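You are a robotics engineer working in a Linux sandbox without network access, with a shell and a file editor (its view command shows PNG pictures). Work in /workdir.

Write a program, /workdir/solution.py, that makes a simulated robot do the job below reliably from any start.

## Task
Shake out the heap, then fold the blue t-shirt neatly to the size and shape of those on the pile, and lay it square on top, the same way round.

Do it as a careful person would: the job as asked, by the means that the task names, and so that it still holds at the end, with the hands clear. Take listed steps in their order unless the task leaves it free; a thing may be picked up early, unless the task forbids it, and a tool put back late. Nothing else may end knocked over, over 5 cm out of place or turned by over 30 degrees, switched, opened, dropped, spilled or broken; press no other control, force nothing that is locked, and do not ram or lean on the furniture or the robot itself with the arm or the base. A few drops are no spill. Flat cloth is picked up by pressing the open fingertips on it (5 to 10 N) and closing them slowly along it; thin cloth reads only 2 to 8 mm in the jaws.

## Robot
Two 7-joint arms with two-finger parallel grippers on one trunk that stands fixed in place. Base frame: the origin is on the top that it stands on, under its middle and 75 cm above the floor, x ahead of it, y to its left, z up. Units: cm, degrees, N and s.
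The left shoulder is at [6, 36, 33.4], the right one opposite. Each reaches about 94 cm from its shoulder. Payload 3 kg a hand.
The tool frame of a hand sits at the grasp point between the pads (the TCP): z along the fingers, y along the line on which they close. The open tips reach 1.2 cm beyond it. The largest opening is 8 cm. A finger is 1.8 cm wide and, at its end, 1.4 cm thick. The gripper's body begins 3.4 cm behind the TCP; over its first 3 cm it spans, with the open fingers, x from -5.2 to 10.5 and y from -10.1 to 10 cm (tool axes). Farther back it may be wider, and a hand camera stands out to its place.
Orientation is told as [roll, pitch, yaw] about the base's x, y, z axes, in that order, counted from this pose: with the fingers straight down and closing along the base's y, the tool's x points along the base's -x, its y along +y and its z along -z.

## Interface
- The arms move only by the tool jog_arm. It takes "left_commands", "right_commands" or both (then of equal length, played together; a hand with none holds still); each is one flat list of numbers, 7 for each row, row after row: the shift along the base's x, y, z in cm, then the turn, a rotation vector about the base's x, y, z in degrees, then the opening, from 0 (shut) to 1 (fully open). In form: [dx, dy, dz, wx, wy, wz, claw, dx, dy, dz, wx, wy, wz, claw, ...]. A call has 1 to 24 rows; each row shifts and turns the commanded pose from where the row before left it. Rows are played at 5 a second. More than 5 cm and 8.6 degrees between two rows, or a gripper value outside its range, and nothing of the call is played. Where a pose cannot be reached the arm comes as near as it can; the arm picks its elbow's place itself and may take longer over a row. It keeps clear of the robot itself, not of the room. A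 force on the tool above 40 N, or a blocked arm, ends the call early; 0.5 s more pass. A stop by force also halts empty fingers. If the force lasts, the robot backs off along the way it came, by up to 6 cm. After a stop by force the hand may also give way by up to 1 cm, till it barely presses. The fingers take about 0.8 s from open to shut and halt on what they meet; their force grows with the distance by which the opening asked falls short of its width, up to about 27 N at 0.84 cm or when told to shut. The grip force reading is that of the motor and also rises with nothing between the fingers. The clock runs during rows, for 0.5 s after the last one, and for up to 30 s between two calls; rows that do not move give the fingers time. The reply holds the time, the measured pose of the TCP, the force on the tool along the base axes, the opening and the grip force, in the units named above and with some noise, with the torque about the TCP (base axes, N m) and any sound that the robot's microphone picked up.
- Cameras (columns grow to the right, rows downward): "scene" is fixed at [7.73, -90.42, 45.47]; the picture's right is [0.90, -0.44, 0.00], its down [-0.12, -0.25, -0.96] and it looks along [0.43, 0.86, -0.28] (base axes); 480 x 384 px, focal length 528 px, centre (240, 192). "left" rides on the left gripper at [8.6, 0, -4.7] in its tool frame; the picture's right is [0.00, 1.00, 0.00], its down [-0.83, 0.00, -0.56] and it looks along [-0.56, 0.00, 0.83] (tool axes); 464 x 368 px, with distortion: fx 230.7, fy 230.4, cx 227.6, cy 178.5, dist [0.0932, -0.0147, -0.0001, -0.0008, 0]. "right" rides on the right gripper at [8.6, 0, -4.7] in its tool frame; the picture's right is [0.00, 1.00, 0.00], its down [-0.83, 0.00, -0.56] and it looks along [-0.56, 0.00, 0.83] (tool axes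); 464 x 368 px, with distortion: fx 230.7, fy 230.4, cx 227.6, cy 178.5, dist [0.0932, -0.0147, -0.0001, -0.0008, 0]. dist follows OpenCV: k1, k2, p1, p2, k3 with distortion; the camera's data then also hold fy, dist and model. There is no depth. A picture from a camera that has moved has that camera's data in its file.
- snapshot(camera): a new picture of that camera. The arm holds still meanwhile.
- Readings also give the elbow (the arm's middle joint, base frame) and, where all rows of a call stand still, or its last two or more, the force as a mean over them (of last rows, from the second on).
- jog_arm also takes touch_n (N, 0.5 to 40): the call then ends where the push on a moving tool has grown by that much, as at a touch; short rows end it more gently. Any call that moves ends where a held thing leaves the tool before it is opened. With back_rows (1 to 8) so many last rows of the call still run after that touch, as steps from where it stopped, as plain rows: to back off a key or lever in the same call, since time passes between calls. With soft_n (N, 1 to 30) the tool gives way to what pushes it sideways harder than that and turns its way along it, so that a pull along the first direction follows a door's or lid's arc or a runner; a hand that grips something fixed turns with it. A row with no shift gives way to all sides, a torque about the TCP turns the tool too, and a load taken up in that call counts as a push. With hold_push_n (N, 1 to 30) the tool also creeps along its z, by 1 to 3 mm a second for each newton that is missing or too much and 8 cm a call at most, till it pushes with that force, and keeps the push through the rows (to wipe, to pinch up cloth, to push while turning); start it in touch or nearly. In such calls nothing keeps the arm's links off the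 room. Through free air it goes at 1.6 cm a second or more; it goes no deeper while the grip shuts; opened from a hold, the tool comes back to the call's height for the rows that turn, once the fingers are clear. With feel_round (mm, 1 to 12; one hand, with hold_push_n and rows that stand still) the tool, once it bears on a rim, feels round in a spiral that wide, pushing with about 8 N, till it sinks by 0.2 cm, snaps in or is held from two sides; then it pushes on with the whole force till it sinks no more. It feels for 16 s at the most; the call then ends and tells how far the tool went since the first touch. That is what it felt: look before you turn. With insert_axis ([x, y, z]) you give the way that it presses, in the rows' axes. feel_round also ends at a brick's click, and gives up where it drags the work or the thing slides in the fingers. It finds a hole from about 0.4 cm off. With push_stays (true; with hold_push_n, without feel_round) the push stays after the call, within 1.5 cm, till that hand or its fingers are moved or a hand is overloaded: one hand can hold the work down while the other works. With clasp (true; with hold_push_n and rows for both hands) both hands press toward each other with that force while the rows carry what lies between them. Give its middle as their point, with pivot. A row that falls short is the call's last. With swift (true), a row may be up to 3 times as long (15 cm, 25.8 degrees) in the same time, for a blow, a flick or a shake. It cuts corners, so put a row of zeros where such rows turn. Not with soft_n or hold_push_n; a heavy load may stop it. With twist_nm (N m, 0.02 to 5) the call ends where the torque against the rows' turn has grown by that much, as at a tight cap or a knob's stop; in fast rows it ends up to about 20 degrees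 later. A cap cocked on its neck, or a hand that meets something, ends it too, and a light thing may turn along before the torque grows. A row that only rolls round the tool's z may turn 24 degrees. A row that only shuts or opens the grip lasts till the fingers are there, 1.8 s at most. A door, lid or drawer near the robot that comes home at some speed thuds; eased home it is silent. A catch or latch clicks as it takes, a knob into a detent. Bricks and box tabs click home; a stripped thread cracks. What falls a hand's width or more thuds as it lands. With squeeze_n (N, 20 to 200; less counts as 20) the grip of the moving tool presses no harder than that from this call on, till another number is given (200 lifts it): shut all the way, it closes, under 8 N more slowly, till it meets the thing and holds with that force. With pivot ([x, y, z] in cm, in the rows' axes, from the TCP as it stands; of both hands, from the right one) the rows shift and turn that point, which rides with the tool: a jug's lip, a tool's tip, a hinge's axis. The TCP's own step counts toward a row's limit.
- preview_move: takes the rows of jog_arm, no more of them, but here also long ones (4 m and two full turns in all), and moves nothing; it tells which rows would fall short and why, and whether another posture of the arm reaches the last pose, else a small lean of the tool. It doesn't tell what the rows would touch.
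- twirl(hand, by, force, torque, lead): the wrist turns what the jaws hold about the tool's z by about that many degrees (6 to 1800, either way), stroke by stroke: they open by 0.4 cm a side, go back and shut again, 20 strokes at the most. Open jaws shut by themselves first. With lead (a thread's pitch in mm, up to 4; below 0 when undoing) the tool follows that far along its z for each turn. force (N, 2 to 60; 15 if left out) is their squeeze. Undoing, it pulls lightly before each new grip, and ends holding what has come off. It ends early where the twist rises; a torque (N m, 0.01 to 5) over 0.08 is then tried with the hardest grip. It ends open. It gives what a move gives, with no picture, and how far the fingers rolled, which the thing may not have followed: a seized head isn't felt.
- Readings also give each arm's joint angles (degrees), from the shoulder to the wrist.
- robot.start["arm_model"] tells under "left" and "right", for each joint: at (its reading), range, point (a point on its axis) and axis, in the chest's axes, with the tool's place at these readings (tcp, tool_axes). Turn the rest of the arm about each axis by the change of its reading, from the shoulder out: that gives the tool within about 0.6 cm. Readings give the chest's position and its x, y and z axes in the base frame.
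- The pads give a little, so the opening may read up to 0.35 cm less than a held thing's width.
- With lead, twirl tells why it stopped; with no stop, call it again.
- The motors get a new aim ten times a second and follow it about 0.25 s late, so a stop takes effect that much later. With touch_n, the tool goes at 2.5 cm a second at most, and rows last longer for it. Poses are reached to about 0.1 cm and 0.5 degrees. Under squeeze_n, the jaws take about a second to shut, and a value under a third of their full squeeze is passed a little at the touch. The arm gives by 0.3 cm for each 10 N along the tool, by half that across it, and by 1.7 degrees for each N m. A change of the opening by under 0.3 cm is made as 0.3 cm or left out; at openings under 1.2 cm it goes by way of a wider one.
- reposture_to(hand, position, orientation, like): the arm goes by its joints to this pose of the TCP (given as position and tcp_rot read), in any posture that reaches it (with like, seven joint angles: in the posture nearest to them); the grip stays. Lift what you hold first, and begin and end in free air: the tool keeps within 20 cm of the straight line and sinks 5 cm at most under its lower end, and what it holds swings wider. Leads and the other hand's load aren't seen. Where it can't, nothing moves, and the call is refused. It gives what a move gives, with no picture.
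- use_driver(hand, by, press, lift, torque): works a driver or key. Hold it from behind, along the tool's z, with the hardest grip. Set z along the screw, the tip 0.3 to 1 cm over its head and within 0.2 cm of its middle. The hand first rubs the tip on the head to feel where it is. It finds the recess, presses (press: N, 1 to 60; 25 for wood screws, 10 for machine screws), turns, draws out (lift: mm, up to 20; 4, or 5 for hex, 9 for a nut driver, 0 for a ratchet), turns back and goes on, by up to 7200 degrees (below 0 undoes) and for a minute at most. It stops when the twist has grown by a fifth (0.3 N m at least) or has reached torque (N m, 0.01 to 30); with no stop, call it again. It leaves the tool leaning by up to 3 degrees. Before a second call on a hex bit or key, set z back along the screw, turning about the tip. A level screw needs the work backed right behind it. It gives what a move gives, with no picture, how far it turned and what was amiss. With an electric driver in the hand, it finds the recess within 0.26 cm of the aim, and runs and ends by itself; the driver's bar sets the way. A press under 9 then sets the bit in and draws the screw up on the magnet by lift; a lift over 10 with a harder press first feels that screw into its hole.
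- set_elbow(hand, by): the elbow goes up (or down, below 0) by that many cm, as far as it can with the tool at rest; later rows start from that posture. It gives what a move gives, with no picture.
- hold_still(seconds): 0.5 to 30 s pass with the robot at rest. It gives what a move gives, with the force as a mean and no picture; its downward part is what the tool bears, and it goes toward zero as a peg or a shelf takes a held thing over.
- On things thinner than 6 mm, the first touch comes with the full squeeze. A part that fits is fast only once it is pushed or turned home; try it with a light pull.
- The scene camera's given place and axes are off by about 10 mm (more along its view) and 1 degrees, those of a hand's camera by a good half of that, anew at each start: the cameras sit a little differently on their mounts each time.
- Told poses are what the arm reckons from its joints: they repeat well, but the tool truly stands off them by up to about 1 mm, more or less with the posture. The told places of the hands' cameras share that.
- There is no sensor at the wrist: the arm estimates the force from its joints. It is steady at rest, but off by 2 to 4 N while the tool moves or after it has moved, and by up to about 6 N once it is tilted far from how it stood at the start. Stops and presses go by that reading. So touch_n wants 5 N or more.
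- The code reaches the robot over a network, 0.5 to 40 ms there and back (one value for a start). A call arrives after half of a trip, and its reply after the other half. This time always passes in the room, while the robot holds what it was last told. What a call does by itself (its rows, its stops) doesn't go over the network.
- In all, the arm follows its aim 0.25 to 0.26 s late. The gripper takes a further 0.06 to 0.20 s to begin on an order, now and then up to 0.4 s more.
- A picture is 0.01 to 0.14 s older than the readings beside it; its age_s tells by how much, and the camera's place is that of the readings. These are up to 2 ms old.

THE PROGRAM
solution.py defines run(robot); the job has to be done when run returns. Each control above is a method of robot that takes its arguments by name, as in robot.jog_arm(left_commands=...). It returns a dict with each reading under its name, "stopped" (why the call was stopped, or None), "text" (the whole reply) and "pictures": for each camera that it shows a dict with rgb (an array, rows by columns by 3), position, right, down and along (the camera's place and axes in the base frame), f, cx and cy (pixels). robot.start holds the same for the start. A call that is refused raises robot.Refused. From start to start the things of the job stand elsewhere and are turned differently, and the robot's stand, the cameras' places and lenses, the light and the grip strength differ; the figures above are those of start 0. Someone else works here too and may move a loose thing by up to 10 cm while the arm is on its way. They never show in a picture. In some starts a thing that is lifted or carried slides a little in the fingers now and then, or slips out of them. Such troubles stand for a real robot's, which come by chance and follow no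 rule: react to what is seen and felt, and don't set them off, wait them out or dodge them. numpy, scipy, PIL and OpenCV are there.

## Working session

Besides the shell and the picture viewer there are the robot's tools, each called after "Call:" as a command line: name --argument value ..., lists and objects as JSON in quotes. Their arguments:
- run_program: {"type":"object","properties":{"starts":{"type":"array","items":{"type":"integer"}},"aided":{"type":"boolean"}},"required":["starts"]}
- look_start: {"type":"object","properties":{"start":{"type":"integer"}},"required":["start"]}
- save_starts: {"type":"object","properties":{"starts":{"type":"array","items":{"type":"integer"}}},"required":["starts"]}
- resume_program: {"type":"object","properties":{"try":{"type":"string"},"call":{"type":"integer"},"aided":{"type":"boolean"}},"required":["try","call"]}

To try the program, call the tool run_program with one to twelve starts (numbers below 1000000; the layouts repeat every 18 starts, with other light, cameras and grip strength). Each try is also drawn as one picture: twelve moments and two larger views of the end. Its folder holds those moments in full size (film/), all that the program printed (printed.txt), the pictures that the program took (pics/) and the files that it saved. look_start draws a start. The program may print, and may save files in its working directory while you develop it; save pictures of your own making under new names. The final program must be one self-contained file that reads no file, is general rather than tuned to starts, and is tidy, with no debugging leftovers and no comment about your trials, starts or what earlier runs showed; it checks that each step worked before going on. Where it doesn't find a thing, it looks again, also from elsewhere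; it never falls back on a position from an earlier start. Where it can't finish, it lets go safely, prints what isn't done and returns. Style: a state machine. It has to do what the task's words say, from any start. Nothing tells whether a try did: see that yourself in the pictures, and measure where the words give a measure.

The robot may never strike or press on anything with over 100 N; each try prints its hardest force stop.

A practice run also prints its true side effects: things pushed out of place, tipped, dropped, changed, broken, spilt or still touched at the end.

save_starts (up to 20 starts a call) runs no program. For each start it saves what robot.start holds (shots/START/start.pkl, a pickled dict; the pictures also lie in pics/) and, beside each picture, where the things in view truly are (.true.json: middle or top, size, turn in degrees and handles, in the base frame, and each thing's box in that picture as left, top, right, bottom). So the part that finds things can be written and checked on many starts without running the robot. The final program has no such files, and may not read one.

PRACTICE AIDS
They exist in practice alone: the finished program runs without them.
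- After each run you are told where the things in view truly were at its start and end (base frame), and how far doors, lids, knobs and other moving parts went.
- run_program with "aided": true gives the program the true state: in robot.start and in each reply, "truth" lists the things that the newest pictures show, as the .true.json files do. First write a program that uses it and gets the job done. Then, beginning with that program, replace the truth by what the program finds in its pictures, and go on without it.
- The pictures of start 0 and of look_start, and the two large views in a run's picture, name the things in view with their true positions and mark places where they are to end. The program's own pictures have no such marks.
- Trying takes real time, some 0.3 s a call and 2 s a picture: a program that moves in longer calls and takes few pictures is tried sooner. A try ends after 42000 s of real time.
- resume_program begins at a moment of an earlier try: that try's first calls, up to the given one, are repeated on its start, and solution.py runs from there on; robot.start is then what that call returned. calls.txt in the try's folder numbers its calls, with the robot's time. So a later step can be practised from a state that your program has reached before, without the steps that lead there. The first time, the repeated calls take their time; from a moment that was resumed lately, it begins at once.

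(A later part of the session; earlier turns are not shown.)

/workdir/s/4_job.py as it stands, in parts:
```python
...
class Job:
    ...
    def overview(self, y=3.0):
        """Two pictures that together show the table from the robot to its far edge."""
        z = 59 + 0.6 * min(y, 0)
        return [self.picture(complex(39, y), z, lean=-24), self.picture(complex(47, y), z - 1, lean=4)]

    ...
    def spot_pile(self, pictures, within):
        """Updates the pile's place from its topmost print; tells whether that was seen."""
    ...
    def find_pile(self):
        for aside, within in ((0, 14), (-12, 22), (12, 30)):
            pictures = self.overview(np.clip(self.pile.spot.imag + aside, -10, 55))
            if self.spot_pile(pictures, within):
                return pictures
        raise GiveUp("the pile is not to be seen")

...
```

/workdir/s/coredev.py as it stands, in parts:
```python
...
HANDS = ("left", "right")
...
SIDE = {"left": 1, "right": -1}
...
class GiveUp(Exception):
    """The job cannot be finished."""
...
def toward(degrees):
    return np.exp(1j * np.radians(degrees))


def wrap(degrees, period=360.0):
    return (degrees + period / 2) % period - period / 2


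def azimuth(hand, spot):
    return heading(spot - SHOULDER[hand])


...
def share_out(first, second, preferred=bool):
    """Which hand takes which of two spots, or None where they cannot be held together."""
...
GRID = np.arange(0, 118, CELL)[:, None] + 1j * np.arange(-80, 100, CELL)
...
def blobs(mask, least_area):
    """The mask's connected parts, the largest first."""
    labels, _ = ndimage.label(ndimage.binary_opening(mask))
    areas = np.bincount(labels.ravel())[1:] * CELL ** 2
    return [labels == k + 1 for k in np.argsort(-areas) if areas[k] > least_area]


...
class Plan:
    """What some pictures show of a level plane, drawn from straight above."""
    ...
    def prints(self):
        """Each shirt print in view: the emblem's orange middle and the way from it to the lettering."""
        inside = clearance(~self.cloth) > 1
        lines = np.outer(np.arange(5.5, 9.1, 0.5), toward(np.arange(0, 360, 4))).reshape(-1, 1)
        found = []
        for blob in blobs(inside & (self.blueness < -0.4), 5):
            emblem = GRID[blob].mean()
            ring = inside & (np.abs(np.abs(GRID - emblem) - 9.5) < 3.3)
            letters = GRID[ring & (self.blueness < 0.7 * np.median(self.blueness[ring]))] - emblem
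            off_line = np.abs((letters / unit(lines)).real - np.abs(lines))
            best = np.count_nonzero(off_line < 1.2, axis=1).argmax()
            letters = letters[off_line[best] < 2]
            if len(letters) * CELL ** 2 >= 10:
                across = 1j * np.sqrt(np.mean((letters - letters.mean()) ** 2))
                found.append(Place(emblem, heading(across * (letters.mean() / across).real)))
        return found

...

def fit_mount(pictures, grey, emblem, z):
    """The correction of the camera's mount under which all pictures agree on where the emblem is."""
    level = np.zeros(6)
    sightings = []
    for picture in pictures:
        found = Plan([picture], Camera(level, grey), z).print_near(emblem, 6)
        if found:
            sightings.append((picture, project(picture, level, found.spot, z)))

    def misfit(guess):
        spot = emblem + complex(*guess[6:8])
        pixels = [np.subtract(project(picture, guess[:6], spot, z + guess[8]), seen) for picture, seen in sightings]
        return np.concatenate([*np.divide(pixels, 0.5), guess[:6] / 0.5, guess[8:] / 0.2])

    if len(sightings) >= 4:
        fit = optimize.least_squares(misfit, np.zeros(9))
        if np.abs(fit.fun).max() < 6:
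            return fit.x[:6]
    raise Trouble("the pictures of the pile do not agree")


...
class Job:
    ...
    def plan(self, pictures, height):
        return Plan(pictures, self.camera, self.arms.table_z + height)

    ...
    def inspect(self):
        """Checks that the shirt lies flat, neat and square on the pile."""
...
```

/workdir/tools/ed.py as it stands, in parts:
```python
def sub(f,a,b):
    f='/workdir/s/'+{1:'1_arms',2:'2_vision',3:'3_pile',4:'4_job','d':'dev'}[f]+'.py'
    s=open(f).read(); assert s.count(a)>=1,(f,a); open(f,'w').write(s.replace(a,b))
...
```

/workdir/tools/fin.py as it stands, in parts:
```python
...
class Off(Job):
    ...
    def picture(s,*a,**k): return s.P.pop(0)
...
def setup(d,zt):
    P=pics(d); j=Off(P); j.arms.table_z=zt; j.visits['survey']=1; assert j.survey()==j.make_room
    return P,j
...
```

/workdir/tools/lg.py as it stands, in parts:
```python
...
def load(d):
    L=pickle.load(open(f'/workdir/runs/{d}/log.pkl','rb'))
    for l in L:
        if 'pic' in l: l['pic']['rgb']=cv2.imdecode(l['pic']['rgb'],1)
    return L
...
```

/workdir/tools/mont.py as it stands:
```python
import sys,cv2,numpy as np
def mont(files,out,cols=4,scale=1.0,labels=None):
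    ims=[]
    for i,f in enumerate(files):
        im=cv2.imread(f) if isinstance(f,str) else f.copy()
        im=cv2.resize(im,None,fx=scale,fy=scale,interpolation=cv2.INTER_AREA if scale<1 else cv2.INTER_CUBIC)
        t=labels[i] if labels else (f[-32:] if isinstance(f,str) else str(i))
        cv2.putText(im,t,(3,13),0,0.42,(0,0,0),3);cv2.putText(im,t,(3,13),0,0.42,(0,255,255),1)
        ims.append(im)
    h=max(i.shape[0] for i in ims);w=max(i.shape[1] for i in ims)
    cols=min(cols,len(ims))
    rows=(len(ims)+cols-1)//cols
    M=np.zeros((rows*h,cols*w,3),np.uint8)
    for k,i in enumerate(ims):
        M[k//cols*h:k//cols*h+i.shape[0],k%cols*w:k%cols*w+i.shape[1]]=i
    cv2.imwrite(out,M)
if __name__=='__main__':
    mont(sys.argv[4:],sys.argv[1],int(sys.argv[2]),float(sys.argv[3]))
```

```bash
cd /workdir; sed -n 1,290p s/4_job.py
```

```text
# ----------------------------------------------------------------------------------- the job

class Job:
    """The state machine. Each state is a method that returns the next state, or None at the end."""

    VISITS = {"survey": 5, "shake": 20, "spread": 24, "lay_flat": 20, "turn_over": 10, "fold_side": 18,
              "fold_bottom": 8, "fetch_pile": 10, "draw": 10, "take_off": 8, "return_pile": 5, "recover": 30}

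    def __init__(self, robot):
        self.robot = robot
        self.arms = Arms(robot)
        self.visits = Counter()
        self.done = []             # the states that have handled the shirt, in their order
        self.undone = "the shirt does not lie folded on the pile"
        self.resume = self.survey  # where to go on after trouble
        self.camera = None
        self.table = None
        self.size = None           # of a folded shirt: length + i width
        self.home = None           # where the pile belongs
        self.pile = None           # where it is
        self.pile_print = None     # the place of the topmost print, in the pile's axes
        self.pile_height = PILE_HEIGHT
        self.foot_twist = 0.0      # how the lowest shirt, which the fingers push, is turned against the pile
        self.shirt = None
        self.front = None
        self.grips = None          # where the next step takes hold
        self.held = None           # where the last one let go

    def work(self):
        state = self.survey
        try:
            while state:
                state = self.step(state)
        except GiveUp as reason:
            self.wind_up()
            astray = self.home and abs(self.pile.spot - self.home.spot) > 2.3
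            undone = [self.undone, astray and "the pile is not back in its place"]
            print(f"Not done: {' and '.join(filter(None, undone)) or 'the last check'} ({reason}).")

    def step(self, state):
        name = state.__name__
        self.visits[name] += 1
        if self.visits[name] > self.VISITS.get(name, 120):
            raise GiveUp(f"the step '{name}' did not succeed")
        try:
            return state()
        except Trouble as trouble:
            print(f"The step '{name}' went wrong ({trouble}); looking again.")
            self.done.append("trouble")
            return self.recover

    # Looking

    def picture(self, spot, z, yaw=0.0, lean=None):
        self.arms.travel(left=pose("left", spot, z, yaw, WIDE, lean), right=self.arms.rest("right"))
        self.robot.hold_still(seconds=0.5)
        return self.robot.snapshot(camera="left")["pictures"]["left"]

    def overview(self, y=3.0):
        """Two pictures that together show the table from the robot to its far edge."""
        z = 59 + 0.6 * min(y, 0)
        return [self.picture(complex(39, y), z, lean=-24), self.picture(complex(47, y), z - 1, lean=4)]

    def plan(self, pictures, height):
        return Plan(pictures, self.camera, self.arms.table_z + height)

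    def spot_pile(self, pictures, within):
        """Updates the pile's place from its topmost print; tells whether that was seen."""
        expected = self.pile.spot + toward(self.pile.angle) * self.pile_print.spot
        found = self.plan(pictures, self.pile_height).print_near(expected, within)
        if found:
            angle = wrap(found.angle - self.pile_print.angle)
            self.pile = Place(found.spot - toward(angle) * self.pile_print.spot, angle)
        return found is not None

    def find_pile(self):
        for aside, within in ((0, 14), (-12, 22), (12, 30)):
            pictures = self.overview(np.clip(self.pile.spot.imag + aside, -10, 55))
            if self.spot_pile(pictures, within):
                return pictures
        raise GiveUp("the pile is not to be seen")

    def beside_pile(self, pictures, height):
        """The shirt: the largest piece of blue cloth in the pictures that is not the pile."""
        plan = self.plan(pictures, height)
        eye = pictures[-1]["position"]
        foot = rectangle(self.pile, self.size, 2.5)
        top = foot + (foot - complex(*eye[:2])) * self.pile_height / eye[2]
        on_top = (clearance(self.table) < 3) | (GRID.real < 55)
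        pieces = blobs(plan.cloth & on_top & ~hull(np.append(foot, top)), 150)
        return Shirt(pieces[0], plan) if pieces else None

    def find_shirt(self):
        height = 1.5 if self.last_step()[0] == "fold_bottom" else 0.6
        for y in (3, -18, 35):
            self.shirt = self.beside_pile(self.overview(y), height)
            if self.shirt:
                self.front = self.shirt.print and Front(self.shirt.mask, self.shirt.print)
                return
        raise GiveUp("the shirt is not to be seen")

    # Getting ready

    def survey(self):
        """Finds the table, the pile and the heap, and gauges the camera on the pile's print."""
        aside = 6 * (self.visits["survey"] - 1)
        pictures = self.overview(3 - aside) + self.overview(45 + aside)
        self.camera = Camera(np.zeros(6), table_tint(pictures[1]))
        plan = self.plan(pictures, 0)
        surface = blobs(ndimage.binary_opening(plan.grey, iterations=8), 1500)
        prints = self.plan(pictures[::-1], PILE_HEIGHT).prints()
        piles = [found for piece in blobs(plan.cloth, 700) for found in prints if sample(piece, found.spot)]
        if not surface or not piles:
            return self.survey
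        self.table = hull(GRID[surface[0]])
        free = clearance(plan.cloth | ~self.table) * (np.abs(np.abs(GRID - SHOULDER["left"]) - 55) < 15)
        self.arms.feel_table(GRID.flat[np.argmax(free)])

        emblem = piles[0].spot
        yaws = azimuth("left", emblem) + np.array([-75, 0, 75])
        close = [self.picture(emblem - toward(yaw) * 6, 34, yaw) for yaw in yaws]
        mount = fit_mount(pictures + close, self.camera.grey, emblem, self.arms.table_z + PILE_HEIGHT)
        self.camera = Camera(mount, self.camera.grey)
        plans = [self.plan([picture], PILE_HEIGHT) for picture in close + pictures]
        found = plans[1].print_near(emblem, 6) or piles[0]
        top = np.all([plan.cloth | ~plan.seen for plan in plans], axis=0) & (np.abs(GRID - emblem) < 30)
        pieces = blobs(top, 700)
        if not pieces:
            return self.survey
        front = Front(pieces[0], found)
        length = EMBLEM_DROP + front.length - front.emblem.real
        self.size = complex(length, front.packet()[1].imag) + ROUNDING
        self.pile_print = Place(EMBLEM_DROP - length / 2, 0.0)
        self.home = self.pile = Place(found.spot - toward(found.angle) * self.pile_print.spot, found.angle)
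        self.shirt = self.beside_pile(pictures[:2], 2)
        return self.make_room

    def make_room(self):
        """Slides the pile aside where it lies in the way of the spread shirt."""
        self.resume = self.make_room
        area = polygon(WORK_AREA)
        gap, overhang = clearance(area) - clearance(~area), clearance(self.table)
        corners = rectangle(Place(0, 0), self.size)
        rim = np.linspace(corners, np.roll(corners, 1), 2, endpoint=False).ravel()

        def miss(place):
            spots = [place.spot + toward(place.angle) * point for point in rim]
            return np.sqrt(np.maximum(0, 3 - sample(gap, spots).min(axis=0)) / 4
                           + (sample(overhang, spots).max(axis=0) / 10) ** 2
                           + (np.maximum(0, place.spot.real - 68) / 16) ** 2 + ((place.angle - 5) / 80) ** 2)

        if gap[polygon(rectangle(self.pile, self.size))].min() < -1:
            self.slide_pile(Place(complex(min(self.pile.spot.real, 70), 52), 0.0), miss)
        return self.assess

    # Deciding what the shirt needs

    def assess(self):
        self.resume = self.assess
        self.find_shirt()
        if "shake" not in self.done:
            return self.shake
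        if self.is_folded(1.15):
            return self.fetch_pile
        return self.next_fold() or self.next_by_hem() or self.next_spread() or self.shake

    def misses(self):
        """How many steps in a row have just gone wrong."""
        return len(list(itertools.takewhile(lambda name: name == "trouble", reversed(self.done))))

    def last_step(self):
        """The last step that handled the shirt to its end, and how many times in a row it did."""
        for name, times in itertools.groupby(name for name in reversed(self.done) if name != "trouble"):
            return name, len(list(times))
        return None, 0

    def is_folded(self, limit):
        front = self.front
        return front and self.misses() < 3 and front.collar_shows(3.2) and front.flaw(self.size) < limit

    def next_fold(self):
        """The next state for a shirt that lies face up, smooth and straight."""
        front = self.front
        if not front or self.misses() >= 3:
            return None
        folded = {side: front.folded(side) for side in (1, -1)}
        leeway = 2.5 if any(folded.values()) else min(2.0, 1.3 + 0.1 * self.visits["lay_flat"])
        if (not front.collar_shows(leeway) or abs(heading(front.axis)) > 12
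                or abs(front.length - front.emblem.real - SHIRT_LENGTH + EMBLEM_DROP) > 1.4 * leeway):
            return None
        half = self.size.imag / 2 - FOLD_BULGE
        lines, middles = {}, {}
        for side in folded:
            lines[side], stray = front.edge_line(side, 7 if folded[side] else 36, front.length - 4)
            middles[side] = lines[side](front.length) - side * (half - TAPER if folded[side] else HEM_WIDTH / 2)
            if stray > 0.8 * leeway:
                return None
        middle = (middles[1] + middles[-1]) / 2
        if max(abs(middles[1] - middles[-1]), abs(middle)) > 1.6 * leeway:
            return None

        if all(folded.values()):
            level = self.size.real + 0.4
            slope = (lines[1][1] + lines[-1][1]) / 2 + SKEW
            self.grips = share_out(*(front.spot(complex(level - side * slope * half, lines[side](level) - side * 2))
                                     for side in folded))
            return self.fold_bottom if self.grips else None

        side = min((side for side in folded if not folded[side]), key=lambda side: side * front.neck.imag)
        at_shoulder = side * half + ((lines[-side](6) + side * half) / 2 if folded[-side] else 0)
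        at_hem = side * (half - TAPER) + (middles[-side] if folded[-side] else middle)
        far, near = HANDS[::side]
        self.grips = {far: front.spot(complex(front.bottom(at_hem) - 3, at_hem)),
                      near: front.spot(complex(6, at_shoulder))}
        return self.fold_side if abs(self.grips[near].imag) < 18.5 and reaches(far, self.grips[far]) else None

    def next_by_hem(self):
        """The next state for a shirt whose hem can be made out, unless it was just laid by that."""
        shirt, (name, times) = self.shirt, self.last_step()
        if name not in ("spread", "turn_over", "lay_flat") or self.misses() >= 3:
            return None
        if name == "lay_flat" and (times >= 3 or shirt.upright()):
            return None
        hems = (shirt.hanging_hem() if name == "spread" else []) + shirt.free_hem()
        if shirt.print and shirt.area > 2000:
            hems += shirt.hem_toward(shirt.print.angle)
        if name == "turn_over" and shirt.area > 1300:
            hems += shirt.hem_toward(-90)
        for hem in hems:
            self.grips = share_out(*(spot + self.misses() * shirt.inward(spot) for spot in hem), shirt.hangs_facing)
            if self.grips and np.abs(np.subtract.outer(hem, self.held)).min(axis=1).max() > 12:
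                return self.lay_flat
        return None

    def next_spread(self):
        """The next state for a shirt that has two far corners to be spread by."""
        shirt, (name, times) = self.shirt, self.last_step()
        if self.misses() >= 3:
            return None
        if name == "shake" and shirt.length() > 62:
            corners = shirt.ends()
        elif name == "spread" and times < 4:
            corners = shirt.sleeves()
        elif name == "lay_flat" and shirt.upright() and "shake" in self.done[-9:]:
            corners = shirt.across(20)
        else:
            return None
        self.grips = share_out(*(shirt.grip(corner, self.misses()) for corner in corners))
        if not self.grips:
            return None
        return self.turn_over if name != "shake" and shirt.hangs_facing(self.grips) else self.spread

    # Opening the shirt out

    def let_go(self, step, opening):
        self.held = [self.arms.spot(hand) for hand in HANDS]
        self.arms.release(opening)
        self.done.append(step)
        return self.assess

    def shake(self):
        """Lifts the shirt clear by one hand, shakes it and trails it out, which bares its lowest corner.

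        It counts as shaken out once it has hung from such a corner; until then it is only loosened.
        """
        arms, shirt = self.arms, self.shirt
        middle = shirt.spots.mean()
        corners = sorted(shirt.corners, key=lambda corner: -abs(corner - middle))
        trailed = self.last_step()[0] in ("loosen", "shake")
        if trailed:
            corners.insert(0, min(shirt.ends(), key=np.real))
        options = [(hand, corner) for corner in corners for hand in ("right", "left")
                   if reaches(hand, shirt.grip(corner))]
        if not options:
            raise GiveUp("the shirt is out of reach")
        hand, corner = options[2 * (self.misses() // 2) % len(options)]
        spot = shirt.grip(corner, self.misses() % 2)
        arms.pinch({hand: (spot, jaw_yaw(hand, spot, shirt.inward(corner)))}, 5, 1.1 if trailed else 1.6)
        self.trail(hand)
        return self.let_go("shake" if shirt.length() > 56 else "loosen", 5)

    def trail(self, hand):
        arms = self.arms
        above, tail, head = (complex(x, y * SIDE[hand]) for x, y in ((44, 6), (24, -17), (77, 30)))
        shakes = [(above - 5 * way, 81 + 4 * way) for way in (-1, 1, -1, 1)]
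        lift = [((arms.spot(hand) + above) / 2, max(40, arms.height(hand))), (above, 84)]
        arms.lead({hand: lift + shakes}, [10, 10, 14, 14, 14, 14])
        arms.lead({hand: [(tail, 80), (tail, 74), (head - 4 * unit(head - tail), 7), (head, 3.5)]}, [7, 2, 8, 4])
```

```bash
cd /workdir; sed -n 290,550p s/4_job.py; cat s/dev.py s/spy.py s/t2.py; cat tools/mk.py tools/ed.py
```

```text
        arms.lead({hand: [(tail, 80), (tail, 74), (head - 4 * unit(head - tail), 7), (head, 3.5)]}, [7, 2, 8, 4])

    def hold_up(self):
        """Lifts the shirt by two corners and draws it taut; returns the distance between the hands."""
        arms = self.arms
        arms.pinch_pair(self.grips, opening=5, thickness=1.1)
        middle, course, length = arms.line()
        length = min(length - 2, 68)
        arms.carry((middle, course, length, 18, 8), (complex(60, SPREAD_Y), 90, length, 60, 10))
        return arms.tauten(77)

    def spread(self):
        """Holds the shirt up by two corners and lays it down toward the robot."""
        length = self.hold_up()
        end = 37 if self.last_step()[0] == "shake" else 31
        self.arms.carry(*((complex(x, SPREAD_Y), 90, length, height, step)
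                          for x, height, step in ((85, 57, 8), (85, 54, 2), (end + 4, 8, 7), (end, 4.5, 4))))
        return self.let_go("spread", 5)

    def turn_over(self):
        """Holds the shirt up by its sleeves and sets the hem down end on, so that the hands change sides."""
        length = min(self.hold_up(), 57)
        self.arms.carry((54 - 8j, 70, length, 59, 9), (50 - 12j, 0, length, 56, 8), (50 - 12j, 0, length, 53, 1),
                        (51 + 13j, 0, length, 29, 6), (51 + 13j, 0, length, 8, 6))
        return self.let_go("turn_over", 5)

    def lay_flat(self):
        """Lets the shirt hang by its hem and lays it out with the collar toward the robot."""
        arms = self.arms
        arms.pinch_pair(self.grips)
        middle, course, length = arms.line()
        arms.carry(((middle + 45) / 2, (course + 90) / 2, length, 35, 10), (34, 90, length, 69, 10))
        if length < HEM_WIDTH - 5:
            length = arms.tauten(HEM_WIDTH - 3)
        arms.carry(*((x, 90, length, height, step) for x, height, step in
                     ((12.5, 68, 5.5), (13, 66.5, 1), (18.5, 62, 4), (73, 7, 7), (78.5, 2.5, 4))))
        return self.let_go("lay_flat", 3.5)

    # Folding

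    def peel(self, inward, lifts, stretch):
        """Folds under what lies beyond the held line.

        The line is lifted inward until the flap hangs, and is laid back where it was, on the flap.
        lifts: how far inward and how high, by hand.
        """
        arms = self.arms
        _, course, length = arms.line()
        along = toward(course)
        stops = {}
        for hand, (far, high) in lifts.items():
            start = arms.spot(hand) + SIDE[hand] * along * stretch / 2
            low = arms.height(hand) + 0.6
            stops[hand] = [(start + inward * by, height) for by, height in
                           ((0.4 * far, 0.7 * high), (far, high), (far - 1, high - 0.5), (2.5, low + 1.3), (0, low))]
        higher = max(HANDS, key=lambda hand: lifts[hand][1])
        for leg, ((spot, height), (other, other_height)) in enumerate(zip(stops[higher], stops[OTHER[higher]])):
            aside = ((spot - other) / along).imag
            ahead = math.sqrt((length + stretch) ** 2 - aside ** 2 - (height - other_height) ** 2)
            stops[higher][leg] = other + along * complex(SIDE[higher] * ahead, aside), height
        arms.lead(stops, [6, 6, 0.4, 4.5, 2])

    def fold_side(self):
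        far = max(HANDS, key=lambda hand: self.grips[hand].real)
        self.arms.pinch_pair(self.grips)
        self.peel(-1j * SIDE[far] * self.front.axis, {far: HEM_LIFT, OTHER[far]: SLEEVE_LIFT}, 1.5)
        return self.let_go("fold_side", 3.5)

    def fold_bottom(self):
        self.arms.pinch_pair(self.grips, thickness=1.1)
        self.peel(1j * toward(self.arms.line()[1]), dict.fromkeys(HANDS, BOTTOM_LIFT), 0.5)
        return self.let_go("fold_bottom", 3.5)

    # Laying the shirt on the pile

    def slide_pile(self, goal, miss, bare=True):
        """Slides the pile toward the goal until its miss is under 1; tells whether that was reached."""
        shirt = self.shirt.mask if bare and self.shirt else np.zeros(GRID.shape, bool)
        route = Route(self.size, self.table, shirt, bare)
        for _ in range(14):
            if miss(self.pile) < 1:
                break
            move = route.first_move(turned(self.pile, self.foot_twist), turned(goal, self.foot_twist),
                                    lambda foot: miss(turned(foot, -self.foot_twist)))
            if move is None:
                break
            pushing = isinstance(move, Push)
            with contextlib.suppress(Trouble):
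                (self.push_pile if pushing else self.drag_pile)(move)
            self.find_pile()
            if pushing and move.length > 5 and abs(move.place().spot - self.pile.spot) < 3:
                self.foot_twist += 0.8 * (np.clip(move.place().angle - self.pile.angle, -5, 5) - self.foot_twist)
        return miss(self.pile) < 1

    def push_pile(self, push):
        arms = self.arms
        hand, slant = STANCES[push.stances().argmax()]
        yaw = jaw_yaw(hand, *push.fingers(0.5))
        z = arms.table_z + PUSH_HEIGHT + 0.022 * abs(slant)

        def at(part, back=0.0):
            spot, facing = push.fingers(part, back)
            return pose(hand, spot, z, yaw + push.swing * (part - 0.5), 0 if slant else WIDE,
                        complex(PUSH_LEAN, slant) * facing)

        arms.travel(**{hand: raised(at(0, 3), 13), OTHER[hand]: arms.rest(OTHER[hand])})
        arms.move({hand: raised(at(0, 3), 6), "step": 3.5})
        if arms.touches({hand: raised(at(0, 3), 1), "step": 1}, 12):
            raise Trouble("something is under the fingers")
        arms.move({hand: at(0, 3)}, {hand: at(0), "step": 1.5})
        self.pile = push.place(0.5)
        arms.move(*({hand: at(part)} for part in np.linspace(0, 1, 2 + int(push.length / 3))[1:]))
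        self.pile = push.place(1)
        arms.move({hand: at(1, 3), "step": 2})

    def drag_pile(self, place):
        arms = self.arms
        on_top = pose("left", self.pile.spot, arms.table_z + PILE_HEIGHT + FINGERTIP + 0.6,
                      azimuth("left", self.pile.spot), WIDE)
        arms.travel(left=raised(on_top, 8), right=arms.rest("right"))
        arms.move({"left": on_top, "step": 2.5})
        arms.move({"left": arms.shifted("left"), "rows": 6},
                  {"left": arms.shifted("left", place.spot - self.pile.spot), "step": 1.5}, hold_push_n=12)
        self.pile = place

    def fetch_pile(self):
        """Brings the pile in line beyond the folded shirt, where both hands reach across it."""
        self.resume = self.fetch_pile
        packet, size, _ = self.front.packet()
        untouched = self.pile is self.home
        self.find_pile()
        if untouched:
            self.home = self.pile
        berth = Place(packet.spot + toward(packet.angle) * ((size.real + self.size.real) / 2 + 3), packet.angle)
        miss = off_by(berth, 1.7, 3, 7)
        self.slide_pile(berth, miss)
        return self.draw if miss(self.pile) < 2 else self.fetch_pile

    def draw(self):
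        """Takes the folded shirt by the corners of its lower fold and draws it onto the pile."""
        arms = self.arms
        self.resume = self.draw
        self.find_shirt()
        if not self.is_folded(1.6):
            return self.make_room
        packet, size, _ = self.front.packet()
        corner = size / 2 - (3 + 2.5j)
        arms.pinch_pair({"left": packet.spot + toward(packet.angle) * corner,
                         "right": packet.spot + toward(packet.angle) * corner.conjugate()}, opening=5, thickness=1.4)
        self.resume = self.inspect
        middle, course, length = arms.line()
        shear = wrap(heading(middle - self.front.neck) - course + 90)
        square = 90 + (1 - OVERSWING) * self.pile.angle - shear / 2
        axis, length = toward(self.pile.angle), length + 0.5
        end = self.pile.spot + axis * (corner.real - 0.7)
        arms.carry((middle - 3 * axis, course, length, 11, 4), (middle - 2 * axis, course, length, 18, 4),
                   *((end - short * axis, square, length, height, step) for short, height, step in
                     ((17, 20, 3.5), (10, 19, 3), (3.5, 12.5, 3), (0, 9.2, 2))), floor=PILE_HEIGHT)
        self.let_go("draw", 4.5)
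        return self.pat

    def pat(self):
        """Pats the middle of the shirt down, where it may stand hollow."""
        arms = self.arms
        spots = self.pile.spot + toward(self.pile.angle) * np.array([-3, 4, 11])
        z = arms.table_z + PILE_HEIGHT + FOLDED_HEIGHT / 2 + FINGERTIP
        pats = [pose("left", spot, z, azimuth("left", spot), WIDE) for spot in spots]
        arms.travel(left=raised(pats[0], 9), right=arms.rest("right"))
        arms.move(*({"left": raised(down, up), "step": 2.5} for down in pats for up in (5, 0, 0, 5)))
        return self.inspect

    def view_top(self):
        """The outline of the pile with the shirt on it, as two close pictures agree on it, and its height."""
        spot, angle = self.pile
        pictures = [self.picture(spot - 14 * toward(angle), 48, angle), self.picture(spot + 10j, 46, -90)]
        height = PILE_HEIGHT + FOLDED_HEIGHT / 2
        plans = [self.plan([picture], height) for picture in pictures]
        prints = [plan.print_near(spot, 14) for plan in plans]
        if not all(prints):
            return None, None
        slants = [(complex(*picture["position"][:2]) - found.spot) / (picture["position"][2] - height)
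                  for picture, found in zip(pictures, prints)]
        rise = ((prints[1].spot - prints[0].spot) / (slants[0] - slants[1])).real
        top = (np.all([plan.cloth | ~plan.seen for plan in plans], axis=0)
               & np.any([plan.cloth for plan in plans], axis=0) & (np.abs(GRID - spot) < 35))
        return Front(blobs(top, 0)[0], Place(prints[0].spot + rise * slants[0], prints[0].angle)), height + rise

    def inspect(self):
        """Checks that the shirt lies flat, neat and square on the pile."""
        top, height = self.view_top()
        if not top or height < PILE_HEIGHT + 1 or not top.collar_shows(3.2):
            return self.take_off
        hollow = (height - PILE_HEIGHT) / (1.7 * FOLDED_HEIGHT)
        worst = max(top.flaw(self.size), top.overhang(self.pile, self.size), hollow)
        if worst > min(1.25, 1 + 0.08 * self.done.count("draw")):
            return self.take_off
        self.pile = Place(top.packet()[0].spot, self.pile.angle)
        self.pile_print, self.pile_height = relative(top.print, self.pile), height
        self.undone = None
        return self.return_pile

    def take_off(self):
        """Takes a shirt that lies badly on the pile off again, to fold it anew."""
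        arms = self.arms
        self.resume = self.take_off
        plan = self.plan(self.overview(), PILE_HEIGHT)
        pieces = blobs(plan.cloth & polygon(WORK_AREA), 150)
        if not pieces:
            raise GiveUp("the shirt is not to be seen")
        cloth = Shirt(min(pieces, key=lambda piece: GRID[piece].real.min()), plan)
        spot = cloth.grip(cloth.tip(-1), 1 + self.misses())
        arms.pinch({"right": (spot, azimuth("right", spot))}, 4, PILE_HEIGHT + 2)
        arms.lead({"right": [(spot + 5, 40), (44 - 6j, 84), (38 - 25j, 80), (34 - 25j, 12)]}, [4, 8, 6, 7])
        self.let_go("take_off", 5)
        self.resume = self.make_room
        self.find_pile()
        return self.make_room

    def return_pile(self):
        self.resume = self.return_pile
        if not self.slide_pile(self.home, off_by(self.home, 2.3, 2.3, 9), bare=False):
            raise GiveUp("the pile cannot be slid there")
        top, _ = self.view_top()
        self.arms.travel(**{hand: self.arms.rest(hand) for hand in HANDS})
        if not top or top.flaw(self.size) > 1.3:
            self.undone = "the shirt does not lie square on the pile"
            raise GiveUp("it shifted while the pile was slid back")
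        return None

    # After trouble

    def recover(self):
        """Lays down what is still held, lets go and takes the job up again."""
        arms = self.arms
        holding = [hand for hand in HANDS if arms.holds(hand)]
        if holding and self.misses() < 3:
            if len(holding) == 1 and arms.height(holding[0]) > 30:
                empty = OTHER[holding[0]]
                arms.travel(**{empty: arms.rest(empty)})
                self.trail(holding[0])
                self.done.append("shake")
            else:
                arms.lead({hand: [(arms.spot(hand), min(arms.height(hand), 8))] for hand in holding}, [4])
        arms.release(5)
        return self.resume

    def wind_up(self):
        """Lets go and takes the hands clear."""
        try:
            self.arms.release(5)
            self.arms.travel(**{hand: self.arms.rest(hand) for hand in HANDS})
        except Trouble as trouble:
            print(f"The hands could not be taken clear ({trouble}).")


def run(robot):
    Job(robot).work()


# ======== development wrapper
import pickle, time, traceback, base64, zlib
def _note(*s):
    with open("notes.txt", "a") as f: print(*s, file=f)
def _r(v, n=1):
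    if isinstance(v, dict): return {k: _r(x, n) for k, x in v.items()}
    if isinstance(v, (tuple, list, np.ndarray)) and np.ndim(v) != 0 if not isinstance(v, (tuple, list)) else True: return [_r(x, n) for x in v]
    if isinstance(v, (complex, np.complexfloating)): return (round(float(v.real), n), round(float(v.imag), n))
    if isinstance(v, (float, np.floating, np.ndarray)): return round(float(v), n) if n else int(round(float(v)))
    return v
class Spy:
    def __init__(s, robot, n0=0):
        s.r = robot; s.start = robot.start; s.Refused = robot.Refused; s.n = n0; s.log = []; s.t = robot.start["time_s"]; s.state = ""; s.truth = None
    def __getattr__(s, name):
        def call(**kw):
            t1 = time.time()
            try: rep = getattr(s.r, name)(**kw)
            except s.Refused as e:
                s.n += 1; _note("  #%d %s REFUSED %s" % (s.n, name, str(e)[:200])); raise
            s.n += 1
            if name == "snapshot":
                pic = dict(rep["pictures"][kw["camera"]]); pic["rgb"] = cv2.imencode(".png", pic["rgb"])[1]
                s.log.append(dict(n=s.n, state=s.state, cam=kw["camera"], pic=pic, truth=rep.get("truth")))
                s.truth = rep.get("truth"); o = ""
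                for t in s.truth or []:
                    if t["name"] == "blue t-shirt": o += " shirt %s" % [t.get(k) for k in ("own_corners", "neck", "lies_open", "top_z")]
                    elif t["name"].startswith("folded"): o += " slab %s %s" % (t["centre"], t["yaw"])
                _note("  #%d snap%s" % (s.n, o.replace(", ", ",")))
            elif "time_s" in rep and name != "hold_still":
                hs = [h for h in HANDS if h + "_commands" in kw or kw.get("hand") == h]
                rows = max([len(kw.get(h + "_commands", [])) // 7 for h in HANDS])
                txt = rep.get("text", ""); i = txt.find("short")
                _note(("  #%d %s n=%d%s dt=%.1f t=%.0f re=%.0f " % (s.n, name[:3], rows, "".join(k[0].upper() for k in kw if k in ("swift", "hold_push_n", "touch_n")), rep["time_s"] - s.t, rep["time_s"], time.time() - t1) + " ".join(
                    "%s%s%s F=%s o=%.2f q=%s" % (h[0], _r(rep[h + "_position"]), _r(rep[h + "_tcp_rot"], 0), _r(rep[h + "_force"], 0), rep[h + "_opening"], _r(rep[h + "_joint angles"], 0)) for h in hs)).replace(", ", ",") + (" STOP " + rep["stopped"][:110] if rep["stopped"] else "") + (" SHORT " + txt[max(0, i - 80):i + 160].replace("\n", " ") if i >= 0 else ""))
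                s.t = rep["time_s"]
            return rep
        return call
class Halt(Exception): pass
class Dev(Job):
    stop = staticmethod(lambda job, name: False)
    def memory(s):
        m = {k: v for k, v in s.__dict__.items() if k not in ("robot", "arms", "shirt", "front", "resume", "stop", "home", "pile", "pile_print", "camera")}
        m.update(camera=s.camera and tuple(s.camera), table_z=s.arms.table_z, places={k: getattr(s, k) and tuple(getattr(s, k)) for k in ("home", "pile", "pile_print")}, same=s.home is s.pile)
        return zlib.compress(pickle.dumps(m))
    def recall(s, blob):
        m = pickle.loads(zlib.decompress(blob)); s.arms.table_z = m.pop("table_z")
        for k, v in m.pop("places").items(): setattr(s, k, v and Place(*v))
        m["camera"] = m.get("camera") and Camera(*m["camera"])
        if m.pop("same"): s.home = s.pile
        s.__dict__.update(m)
    def step(s, state):
        name = s.robot.state = state.__name__
        _note("STATE %s after #%d t=%.0f grips=%s pile=%s" % (name, s.robot.n, s.robot.t, _r(s.grips) if name not in ("assess", "recover") else "", _r(s.pile)))
        s.robot.log.append(dict(n=s.robot.n, enter=name, memory=s.memory()))
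        if s.stop(s, name): raise Halt()
        def spied():
            try: return state()
            except Trouble as e:
                _note("TROUBLE", name, str(e)[:150]); raise
        spied.__name__ = name
        return Job.step(s, spied)
    def push_pile(s, p):
        _note("PUSH", _r(s.pile), "->", _r(p.place(1)), "off %.1f" % p.offset); Job.push_pile(s, p)
    def drag_pile(s, p):
        _note("DRAG", _r(s.pile), "->", _r(p)); Job.drag_pile(s, p)
    def go(s, state):
        while state: state = s.step(state)
MEMORY = {}
def main(job): job.work()
def run(robot):
    blob, call0 = MEMORY[min(MEMORY, key=lambda t: abs(t - robot.start["time_s"]))] if MEMORY else (None, 0)
    spy = Spy(robot, call0); job = Dev(spy)
    if blob: job.recall(base64.b64decode(blob))
    try: main(job)
    except Halt: pass
    except Exception:
        _note(traceback.format_exc()); print("EXCEPTION", traceback.format_exc()[-200:])
    finally:
        _note("END t=%.0f home=%s pile=%s size=%s zt=%.2f mount=%s" % (spy.t, _r(job.home), _r(job.pile), _r(job.size), job.arms.table_z, _r(job.camera, 2)))
        print("t=%.0f" % spy.t, " ".join(job.done)); pickle.dump(spy.log, open("log.pkl", "wb"))
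def spy(job,relax=1.0):
    fl=Front.flaw
    def flaw(s,w):
        v=fl(s,w); _note("FLAW",_r(v,2),_r(s.packet()),"emblem",_r(s.emblem),"tips",_r(abs(s.tips[0]-s.tips[1]))); return v/relax
    Front.flaw=flaw
    vt=Job.view_top
    def view_top(job):
        job.picture(job.pile.spot-toward(job.pile.angle)*(20-14j),22,job.pile.angle-35)
        top,h=vt(job); _note("HEIGHT",h and _r(h-PILE_HEIGHT),"over",top and _r(top.overhang(job.pile,job.size),2))
        return top,h
    Job.view_top=view_top
def main(job):
    spy(job,1.0)
    job.stop=lambda j,n:j.robot.t>900 and n in("shake","spread","turn_over") or j.robot.t>1300 or j.visits["recover"]>=12
    job.work()
#!/usr/bin/env python3
"""mk.py [test.py] [run_dir:call]  -> solution.py ; 'final' builds without wrapper"""
import re,sys,pickle,base64,glob
src=''.join(open(f).read() for f in sorted(glob.glob('/workdir/s/[1-9]_*.py')))
open('/workdir/s/core.py','w').write(src)
a=sys.argv[1:]
if a!=['final']:
    src+=open('/workdir/s/dev.py').read()
    open('/workdir/s/coredev.py','w').write(src)
    for x in a:
        if ':' in x:
            d,n=x.split(':'); L=pickle.load(open(f'/workdir/runs/{d}/log.pkl','rb'))
            e=[l for l in L if 'enter' in l and l['n']<=int(n)][-1]; print('memory of',e['enter'],e['n'])
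            t=re.search(r'STATE \w+ after #%d t=(\d+)'%e['n'],open(f'/workdir/runs/{d}/notes.txt').read())[1]
            src+=f"MEMORY[{t}]=({base64.b64encode(e['memory'])!r},{n})\n"
        else: src+=open('/workdir/s/'+x).read()
open('/workdir/solution.py','w').write(src)
def sub(f,a,b):
    f='/workdir/s/'+{1:'1_arms',2:'2_vision',3:'3_pile',4:'4_job','d':'dev'}[f]+'.py'
    s=open(f).read(); assert s.count(a)>=1,(f,a); open(f,'w').write(s.replace(a,b))
def between(f,a,b,new):
    f='/workdir/s/'+{1:'1_arms',2:'2_vision',3:'3_pile',4:'4_job','d':'dev'}[f]+'.py'
    s=open(f).read(); i=s.index(a); j=s.index(b,i+1); open(f,'w').write(s[:i]+new+s[j:])
```

```bash
cd /workdir; cp solution.py s/final_041.txt; ls tools; cat tools/why.py; cat tools/fin.py; ls runs | tail -30; ls runs/041_start189 runs/041_start189/pics | head -30
```

```text
allruns.pkl
bulge.py
cache.py
collect.py
draws.py
dry.py
ed.py
ends.py
ends2.py
fin.py
fit.py
flap.py
flat.py
folds.py
fseq.py
hems.py
insp.py
lateral.py
lg.py
mk.py
mock.py
mont.py
n.sh
o.py
oldhem.py
orth.py
packets.pkl
pinches.py
redo.py
route.py
seq.py
show.py
slabshift.py
smoke.py
smoke2.py
states.py
steps.py
t1.py
t2.py
tips.py
tops.py
views.py
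why.py
z.py
zt.pkl
"""why.py RUN start:zt,... : measures of every face-up state of a final-build run"""
import sys; sys.path.insert(0,'/workdir/tools')
from fin import *
for a in sys.argv[2].split(','):
    st,zt=a.split(':'); P,j=setup(f'{sys.argv[1]}_start{st}',float(zt)); j.pile=Place(complex(min(j.pile.spot.real,70),max(52,j.pile.spot.imag)),0); last=None
    for p,q in zip(P[7:],P[8:]):
        if p['along'][0]<0.25 and p['position'][2]>55 and abs(p['position'][1]-3)<0.5 and abs(q['position'][1]-3)<0.5 and q['along'][0]>0.4:
            s=j.beside_pile([p,q],0.6)
            if not s or not s.print or abs(s.print.angle)>15 or s.area>2100 or s.print.spot.real>50: continue
            f=Front(s.mask,s.print)
            if f.length>60 and f.folded(1) and f.folded(-1):
                L={k:f.edge_line(k,7,f.length-4) for k in (1,-1)}; j.front=f; r=j.next_fold()
                print(st,q['n'],'strip len %.1f'%f.length,'w',[round(float(L[1][0](d)-L[-1][0](d)),1) for d in (6,37.7,f.length)],'stray',rr([L[1][1],L[-1][1]]),'neck',rr(f.neck),r and r.__name__)
            elif f.length<42:
                s=j.beside_pile([p,q],1.5); f=Front(s.mask,s.print)
                if last is None or abs(last-f.neck)>0.3: print(st,q['n'],'   packet',rr(f.packet()),'ledge %.1f flaw %.2f'%(f.ledge(),f.flaw(j.size)))
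                last=f.neck
"""fin.py RUN [starts]: judge final-build runs from their pics."""
import sys; sys.path.insert(0,'/workdir/tools')
from lg import *
import json,os
from PIL import Image
def pics(d):
    out=[]
    for f in sorted(glob.glob(f'/workdir/runs/{d}/pics/*_left.json'),key=lambda f:(len(f),f))[1:]:
        p={k:(np.array(v) if isinstance(v,list) else v) for k,v in json.load(open(f)).items()}
        p['rgb']=np.array(Image.open(f[:-4]+'png').convert('RGB')); p['n']=int(os.path.basename(f)[:-10]); out.append(p)
    return out
class Off(Job):
    def __init__(s,P):
        Job.__init__(s,types.SimpleNamespace(start=pickle.load(open('/workdir/shots/0/start.pkl','rb')))); s.P=list(P)
        s.arms.feel_table=lambda spot:None
    def picture(s,*a,**k): return s.P.pop(0)
ZT=pickle.load(open('/workdir/tools/zt.pkl','rb')) if os.path.exists('/workdir/tools/zt.pkl') else None
if ZT is None:
    ZT={}
    for f in sorted(glob.glob('/workdir/runs/0[23]*/notes.txt')):
        m=re.search(r'zt=([-\d.]+)',open(f).read())
        if m and float(m[1])!=0: ZT[int(f.split('start')[1].split('/')[0])]=float(m[1])
    pickle.dump(ZT,open('/workdir/tools/zt.pkl','wb'))
def setup(d,zt):
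    P=pics(d); j=Off(P); j.arms.table_z=zt; j.visits['survey']=1; assert j.survey()==j.make_room
    return P,j
if __name__=='__main__':
    run=sys.argv[1]; zts=dict((int(a.split(':')[0]),float(a.split(':')[1])) for a in sys.argv[2].split(','))
    rows=[]
    for st,zt in zts.items():
        d=f'{run}_start{st}'; P,j=setup(d,zt); home=j.home; close=P[5]
        tops=[k for k,p in enumerate(P) if abs(p['position'][2]-50.8)<2.5 and p['right'][0]>0.8]
        P=P[:tops[-1]+1]; tops=tops if len(tops)>1 else tops*2; j.pile=j.pile if tops[0]!=tops[-1] else Place(75+0j,0)
        j.P=P[-4:-2]; j.pile_height=6.5; j.spot_pile(j.P,25); j.P=P[-2:]
        top,h=j.view_top(); pl,size,stray=top.packet()
        print(st,'inspections',len(tops),'size',rr(j.size),'shirt',rr(size),'stray %.1f ledge %.1f flaw %.2f height %.1f'%(stray,top.ledge(),top.flaw(j.size),h-PILE_HEIGHT),'vs home',rr(relative(pl,home)),'collar',rr((top.neck-pl.spot)/toward(pl.angle)))
        ims=[]
        k=tops[-2]; jj=Off([]); jj.__dict__.update(j.__dict__); jj.pile_height=PILE_HEIGHT; jj.pile=Place(74+0j,0); jj.spot_pile(P[k-3:k-1],12); berth=jj.pile
        for p,z,fr in ((P[k-1],4.9,berth),(P[-1],4.9,pl)):
            res=0.17; G=fr.spot+toward(fr.angle)*(np.arange(-24,24,res)[:,None]+1j*np.arange(-20,20,res))
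            u,v=(a.astype(np.float32) for a in project(p,j.camera.mount,G,zt+z)); im=np.ascontiguousarray(cv2.remap(p['rgb'],u,v,cv2.INTER_CUBIC)[...,::-1])
            im=np.clip(im*(170/np.median(im[100:140,80:160,0])),0,255).astype(np.uint8)
            if fr is berth:
                for sx in (-1,1):
                    for sy in (-1,1): cv2.drawMarker(im,(int((20+sy*14.3)/res),int((24+sx*18.6)/res)),(0,255,255),0,int(5/res))
            ims.append(im)
        cv2.putText(ims[0],str(st),(120,16),0,0.6,(0,0,255),2); rows.append(np.hstack(ims))
    cv2.imwrite('/workdir/view/a.png',np.vstack([np.hstack((rows+[0*rows[0]]*2)[k:k+3]) for k in range(0,len(rows),3)]))
039_start169
039_start171
039_start172
039_start174
039_start176
039_start178
040_start180
040_start181
040_start182
040_start183
040_start184
040_start185
040_start188
040_start190
040_start191
040_start193
040_start195
040_start197
041_start186
041_start187
041_start189
041_start192
041_start194
041_start196
041_start198
041_start199
041_start200
041_start201
041_start209
041_start215
runs/041_start189:
calls.txt
film
film.png
pics
printed.txt
solution.py

runs/041_start189/pics:
000_left.json
000_left.png
000_right.json
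000_right.png
000_scene.json
000_scene.png
003_left.json
003_left.png
006_left.json
006_left.png
010_left.json
010_left.png
013_left.json
013_left.png
021_left.json
021_left.png
024_left.json
024_left.png
028_left.json
028_left.png
036_left.json
```

```bash
cd /workdir; cat tools/lg.py | head -40; cat /tmp/z40; echo; cat /tmp/z41; nproc
```

```text
import sys,glob,pickle,zlib; sys.path[:0]=['/workdir/s','/workdir/tools']
import importlib.util,types
src=''.join(open(f).read() for f in sorted(glob.glob('/workdir/s/[1-9]_*.py')))+open('/workdir/s/dev.py').read()
open('/workdir/s/coredev.py','w').write(src)
from coredev import *
from coredev import _r as rr
from mont import mont
def dirs(run,starts='all'):
    ds=sorted([d.split('/')[-1] for d in glob.glob(f'/workdir/runs/{run}_*')],key=lambda d:(len(d),d))
    return [d for d in ds if starts=='all' or d.split('start')[-1] in str(starts).split(',')]
def load(d):
    L=pickle.load(open(f'/workdir/runs/{d}/log.pkl','rb'))
    for l in L:
        if 'pic' in l: l['pic']['rgb']=cv2.imdecode(l['pic']['rgb'],1)
    return L
def job_at(L,n):
    e=[l for l in L if 'enter' in l and l['n']<=n][-1]
    R=types.SimpleNamespace(start=pickle.load(open('/workdir/shots/0/start.pkl','rb')))
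    j=Dev(R); j.recall(e['memory']); return j
def shirt_truth(l): return next((t for t in l['truth'] or [] if t['name']=='blue t-shirt'),None)
def ortho(pics,mount,z,box=(5,100,-55,45),res=0.25,fr=True):
    G=np.arange(box[0],box[1],res)[:,None]+1j*np.arange(box[2],box[3],res)
    im=np.zeros(G.shape+(3,),np.uint8); seen=np.zeros(G.shape,bool)
    for p in pics:
        u,v=(a.astype(np.float32) for a in project(p,mount,G,z)); f=(u>0)&(u<p['rgb'].shape[1]-1)&(v>0)&(v<(FINGER_ROW if fr else 367))&~seen
        im[f]=cv2.remap(p['rgb'],u,v,cv2.INTER_CUBIC)[f][:,::-1]; seen|=f
    px=lambda s:(int(round((s.imag-box[2])/res)),int(round((s.real-box[0])/res)))
    for x in range(0,120,10):
        for y in range(-80,100,10): cv2.drawMarker(im,px(x+1j*y),(0,0,255*(y==0 or x==50)),0,3)
    return im,px
def pairs(L):
    P=[l for l in L if 'pic' in l and l['cam']=='left']
    return [(a,b) for a,b in zip(P,P[1:]) if a['pic']['along'][0]<0.25 and a['pic']['position'][2]>45 and b['n']-a['n']<=3 and abs(a['pic']['position'][1]-b['pic']['position'][1])<1]
180:-0.3,181:-0.2,182:0,183:-0.1,184:-0.1,185:-0.7,188:-0.1,190:-0.5,191:-0.3,193:-0.7,195:-0.8,197:0.1

186:0,187:-0.4,189:-0.1,192:-0.4,194:0,196:-0.2,198:-0.2,199:-0.6,200:0,201:-0.6,209:0.1,215:-0.5
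2
```

```bash
cd /workdir; cat > tools/pr.py <<'E'
"""compare print detectors over all pictures of the final-build runs"""
import sys; sys.path.insert(0,'/workdir/tools')
from fin import *
import inspect, textwrap, coredev
src=textwrap.dedent(inspect.getsource(Plan.prints))
def variant(th,area):
    ns=dict(coredev.__dict__); exec(re.sub(r'blueness < -0\.\d+\), \d+',f'blueness < {th}), {area}',src),ns); return ns['prints']
old,new=variant(-0.4,5),variant(-0.3,3)
run=sys.argv[1]; tot=0; shifts=[]
for a in sys.argv[2].split(','):
    st,zt=a.split(':'); P,j=setup(f'{run}_start{st}',float(zt))
    for p,q in zip(P,P[1:]):
        if p['along'][0]<0.25 and p['position'][2]>45 and abs(p['position'][1]-q['position'][1])<0.5 and q['along'][0]>0.4:
            pl=j.plan([p,q],2.5); A,B=old(pl),new(pl); tot+=1
            for b in B:
                m=[x for x in A if abs(x.spot-b.spot)<2]
                if not m: print(st,q['n'],'NEW',rr(b))
                else: shifts.append((abs(m[0].spot-b.spot),abs(wrap(m[0].angle-b.angle))))
            for x in A:
                if not any(abs(x.spot-b.spot)<2 for b in B): print(st,q['n'],'LOST',rr(x))
print(tot,np.percentile(shifts,[50,90,99,100],axis=0))
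E
cd /tmp; (timeout 550 python3 /workdir/tools/pr.py 040 $(cat z40) > p40.txt 2>&1 &) ; timeout 550 python3 /workdir/tools/pr.py 041 $(cat z41); sleep 5; cat p40.txt
```

```text
189 493 NEW [(87.0, 24.9), -31.4]
410 [[0.04092406 0.        ]
 [0.07207795 0.03324035]
 [0.09549619 3.71509975]
 [0.10905634 6.79788376]]
284 [[0.04212874 0.        ]
 [0.08522015 0.01190275]
 [0.11950659 0.14674434]
 [0.12533403 0.60734714]]
```

```bash
cd /workdir; cat > /tmp/e1.py <<'E'
import sys; sys.path.insert(0,'/workdir/tools')
from ed import *
sub(2,"blobs(inside & (self.blueness < -0.4), 5)","blobs(inside & (self.blueness < -0.3), 3)")
sub(4,'''    def find_pile(self):
        for aside, within in ((0, 14), (-12, 22), (12, 30)):
            pictures = self.overview(np.clip(self.pile.spot.imag + aside, -10, 55))
            if self.spot_pile(pictures, within):
                return pictures
        raise GiveUp("the pile is not to be seen")
''','''    def find_pile(self):
        spot = self.pile.spot
        for aside, within in ((0, 14), (-12, 22), (12, 30)):
            if self.spot_pile(self.overview(np.clip(spot.imag + aside, -10, 55)), within):
                return
        yaw = azimuth("left", spot)
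        if not self.spot_pile([self.picture(spot - 14 * toward(yaw), 42, yaw)], 30):
            raise GiveUp("the pile is not to be seen")
''')
sub(4,'''        top = np.all([plan.cloth | ~plan.seen for plan in plans], axis=0) & (np.abs(GRID - emblem) < 30)
        pieces = blobs(top, 700)
''','''        pieces = blobs(agreed_cloth(plans[:3], plans[3:]) & (np.abs(GRID - emblem) < 30), 700)
''')
sub(4,'''        top = (np.all([plan.cloth | ~plan.seen for plan in plans], axis=0)
               & np.any([plan.cloth for plan in plans], axis=0) & (np.abs(GRID - spot) < 35))
''','''        top = agreed_cloth(plans) & (np.abs(GRID - spot) < 35)
''')
sub(2,'''def fit_mount(''','''def agreed_cloth(plans, spares=()):
    """Where there is cloth by all plans that show the place; spare plans fill in what none of them shows."""
    return (np.all([plan.cloth | ~plan.seen for plan in plans], axis=0)
            & np.any([plan.cloth for plan in (*plans, *spares)], axis=0))


def fit_mount(''')
sub(4,'''            self.grips = share_out(*(front.spot(complex(level - side * slope * half, lines[side](level) - side * 2))
                                     for side in folded))
            return self.fold_bottom if self.grips else None
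''','''            self.grips = {hand: front.spot(complex(level - side * slope * half, lines[side](level) - side * 2))
                          for hand, side in SIDE.items()}
            wide = lines[1](level) - lines[-1](level) > self.size.imag - 6
            return self.fold_bottom if wide and all(map(reaches, HANDS, self.grips.values())) else None
''')
E
python3 /tmp/e1.py; grep -n "find_pile()" s/4_job.py; cat > tools/sz.py <<'E'
import sys; sys.path.insert(0,'/workdir/tools')
from fin import *
S=[]
for d,zt in pickle.load(open('/workdir/tools/allruns.pkl','rb')):
    try: P,j=setup(d,zt)
    except Exception as e: print(d,'ERR',repr(e)); continue
    S.append(j.size)
S=np.array(S); print(len(S),S.mean(),S.real.std(),S.imag.std(),S.real.min(),S.real.max(),S.imag.min(),S.imag.max())
E
cd /tmp; timeout 560 python3 /workdir/tools/sz.py
```

```text
381:            self.find_pile()
422:        self.find_pile()
506:        self.find_pile()
60 (37.23443896273884+28.716187675875535j) 0.22913156986491798 0.306825683923678 36.5759608772381 37.72775665973807 27.859070579954306 29.276177723737714
```

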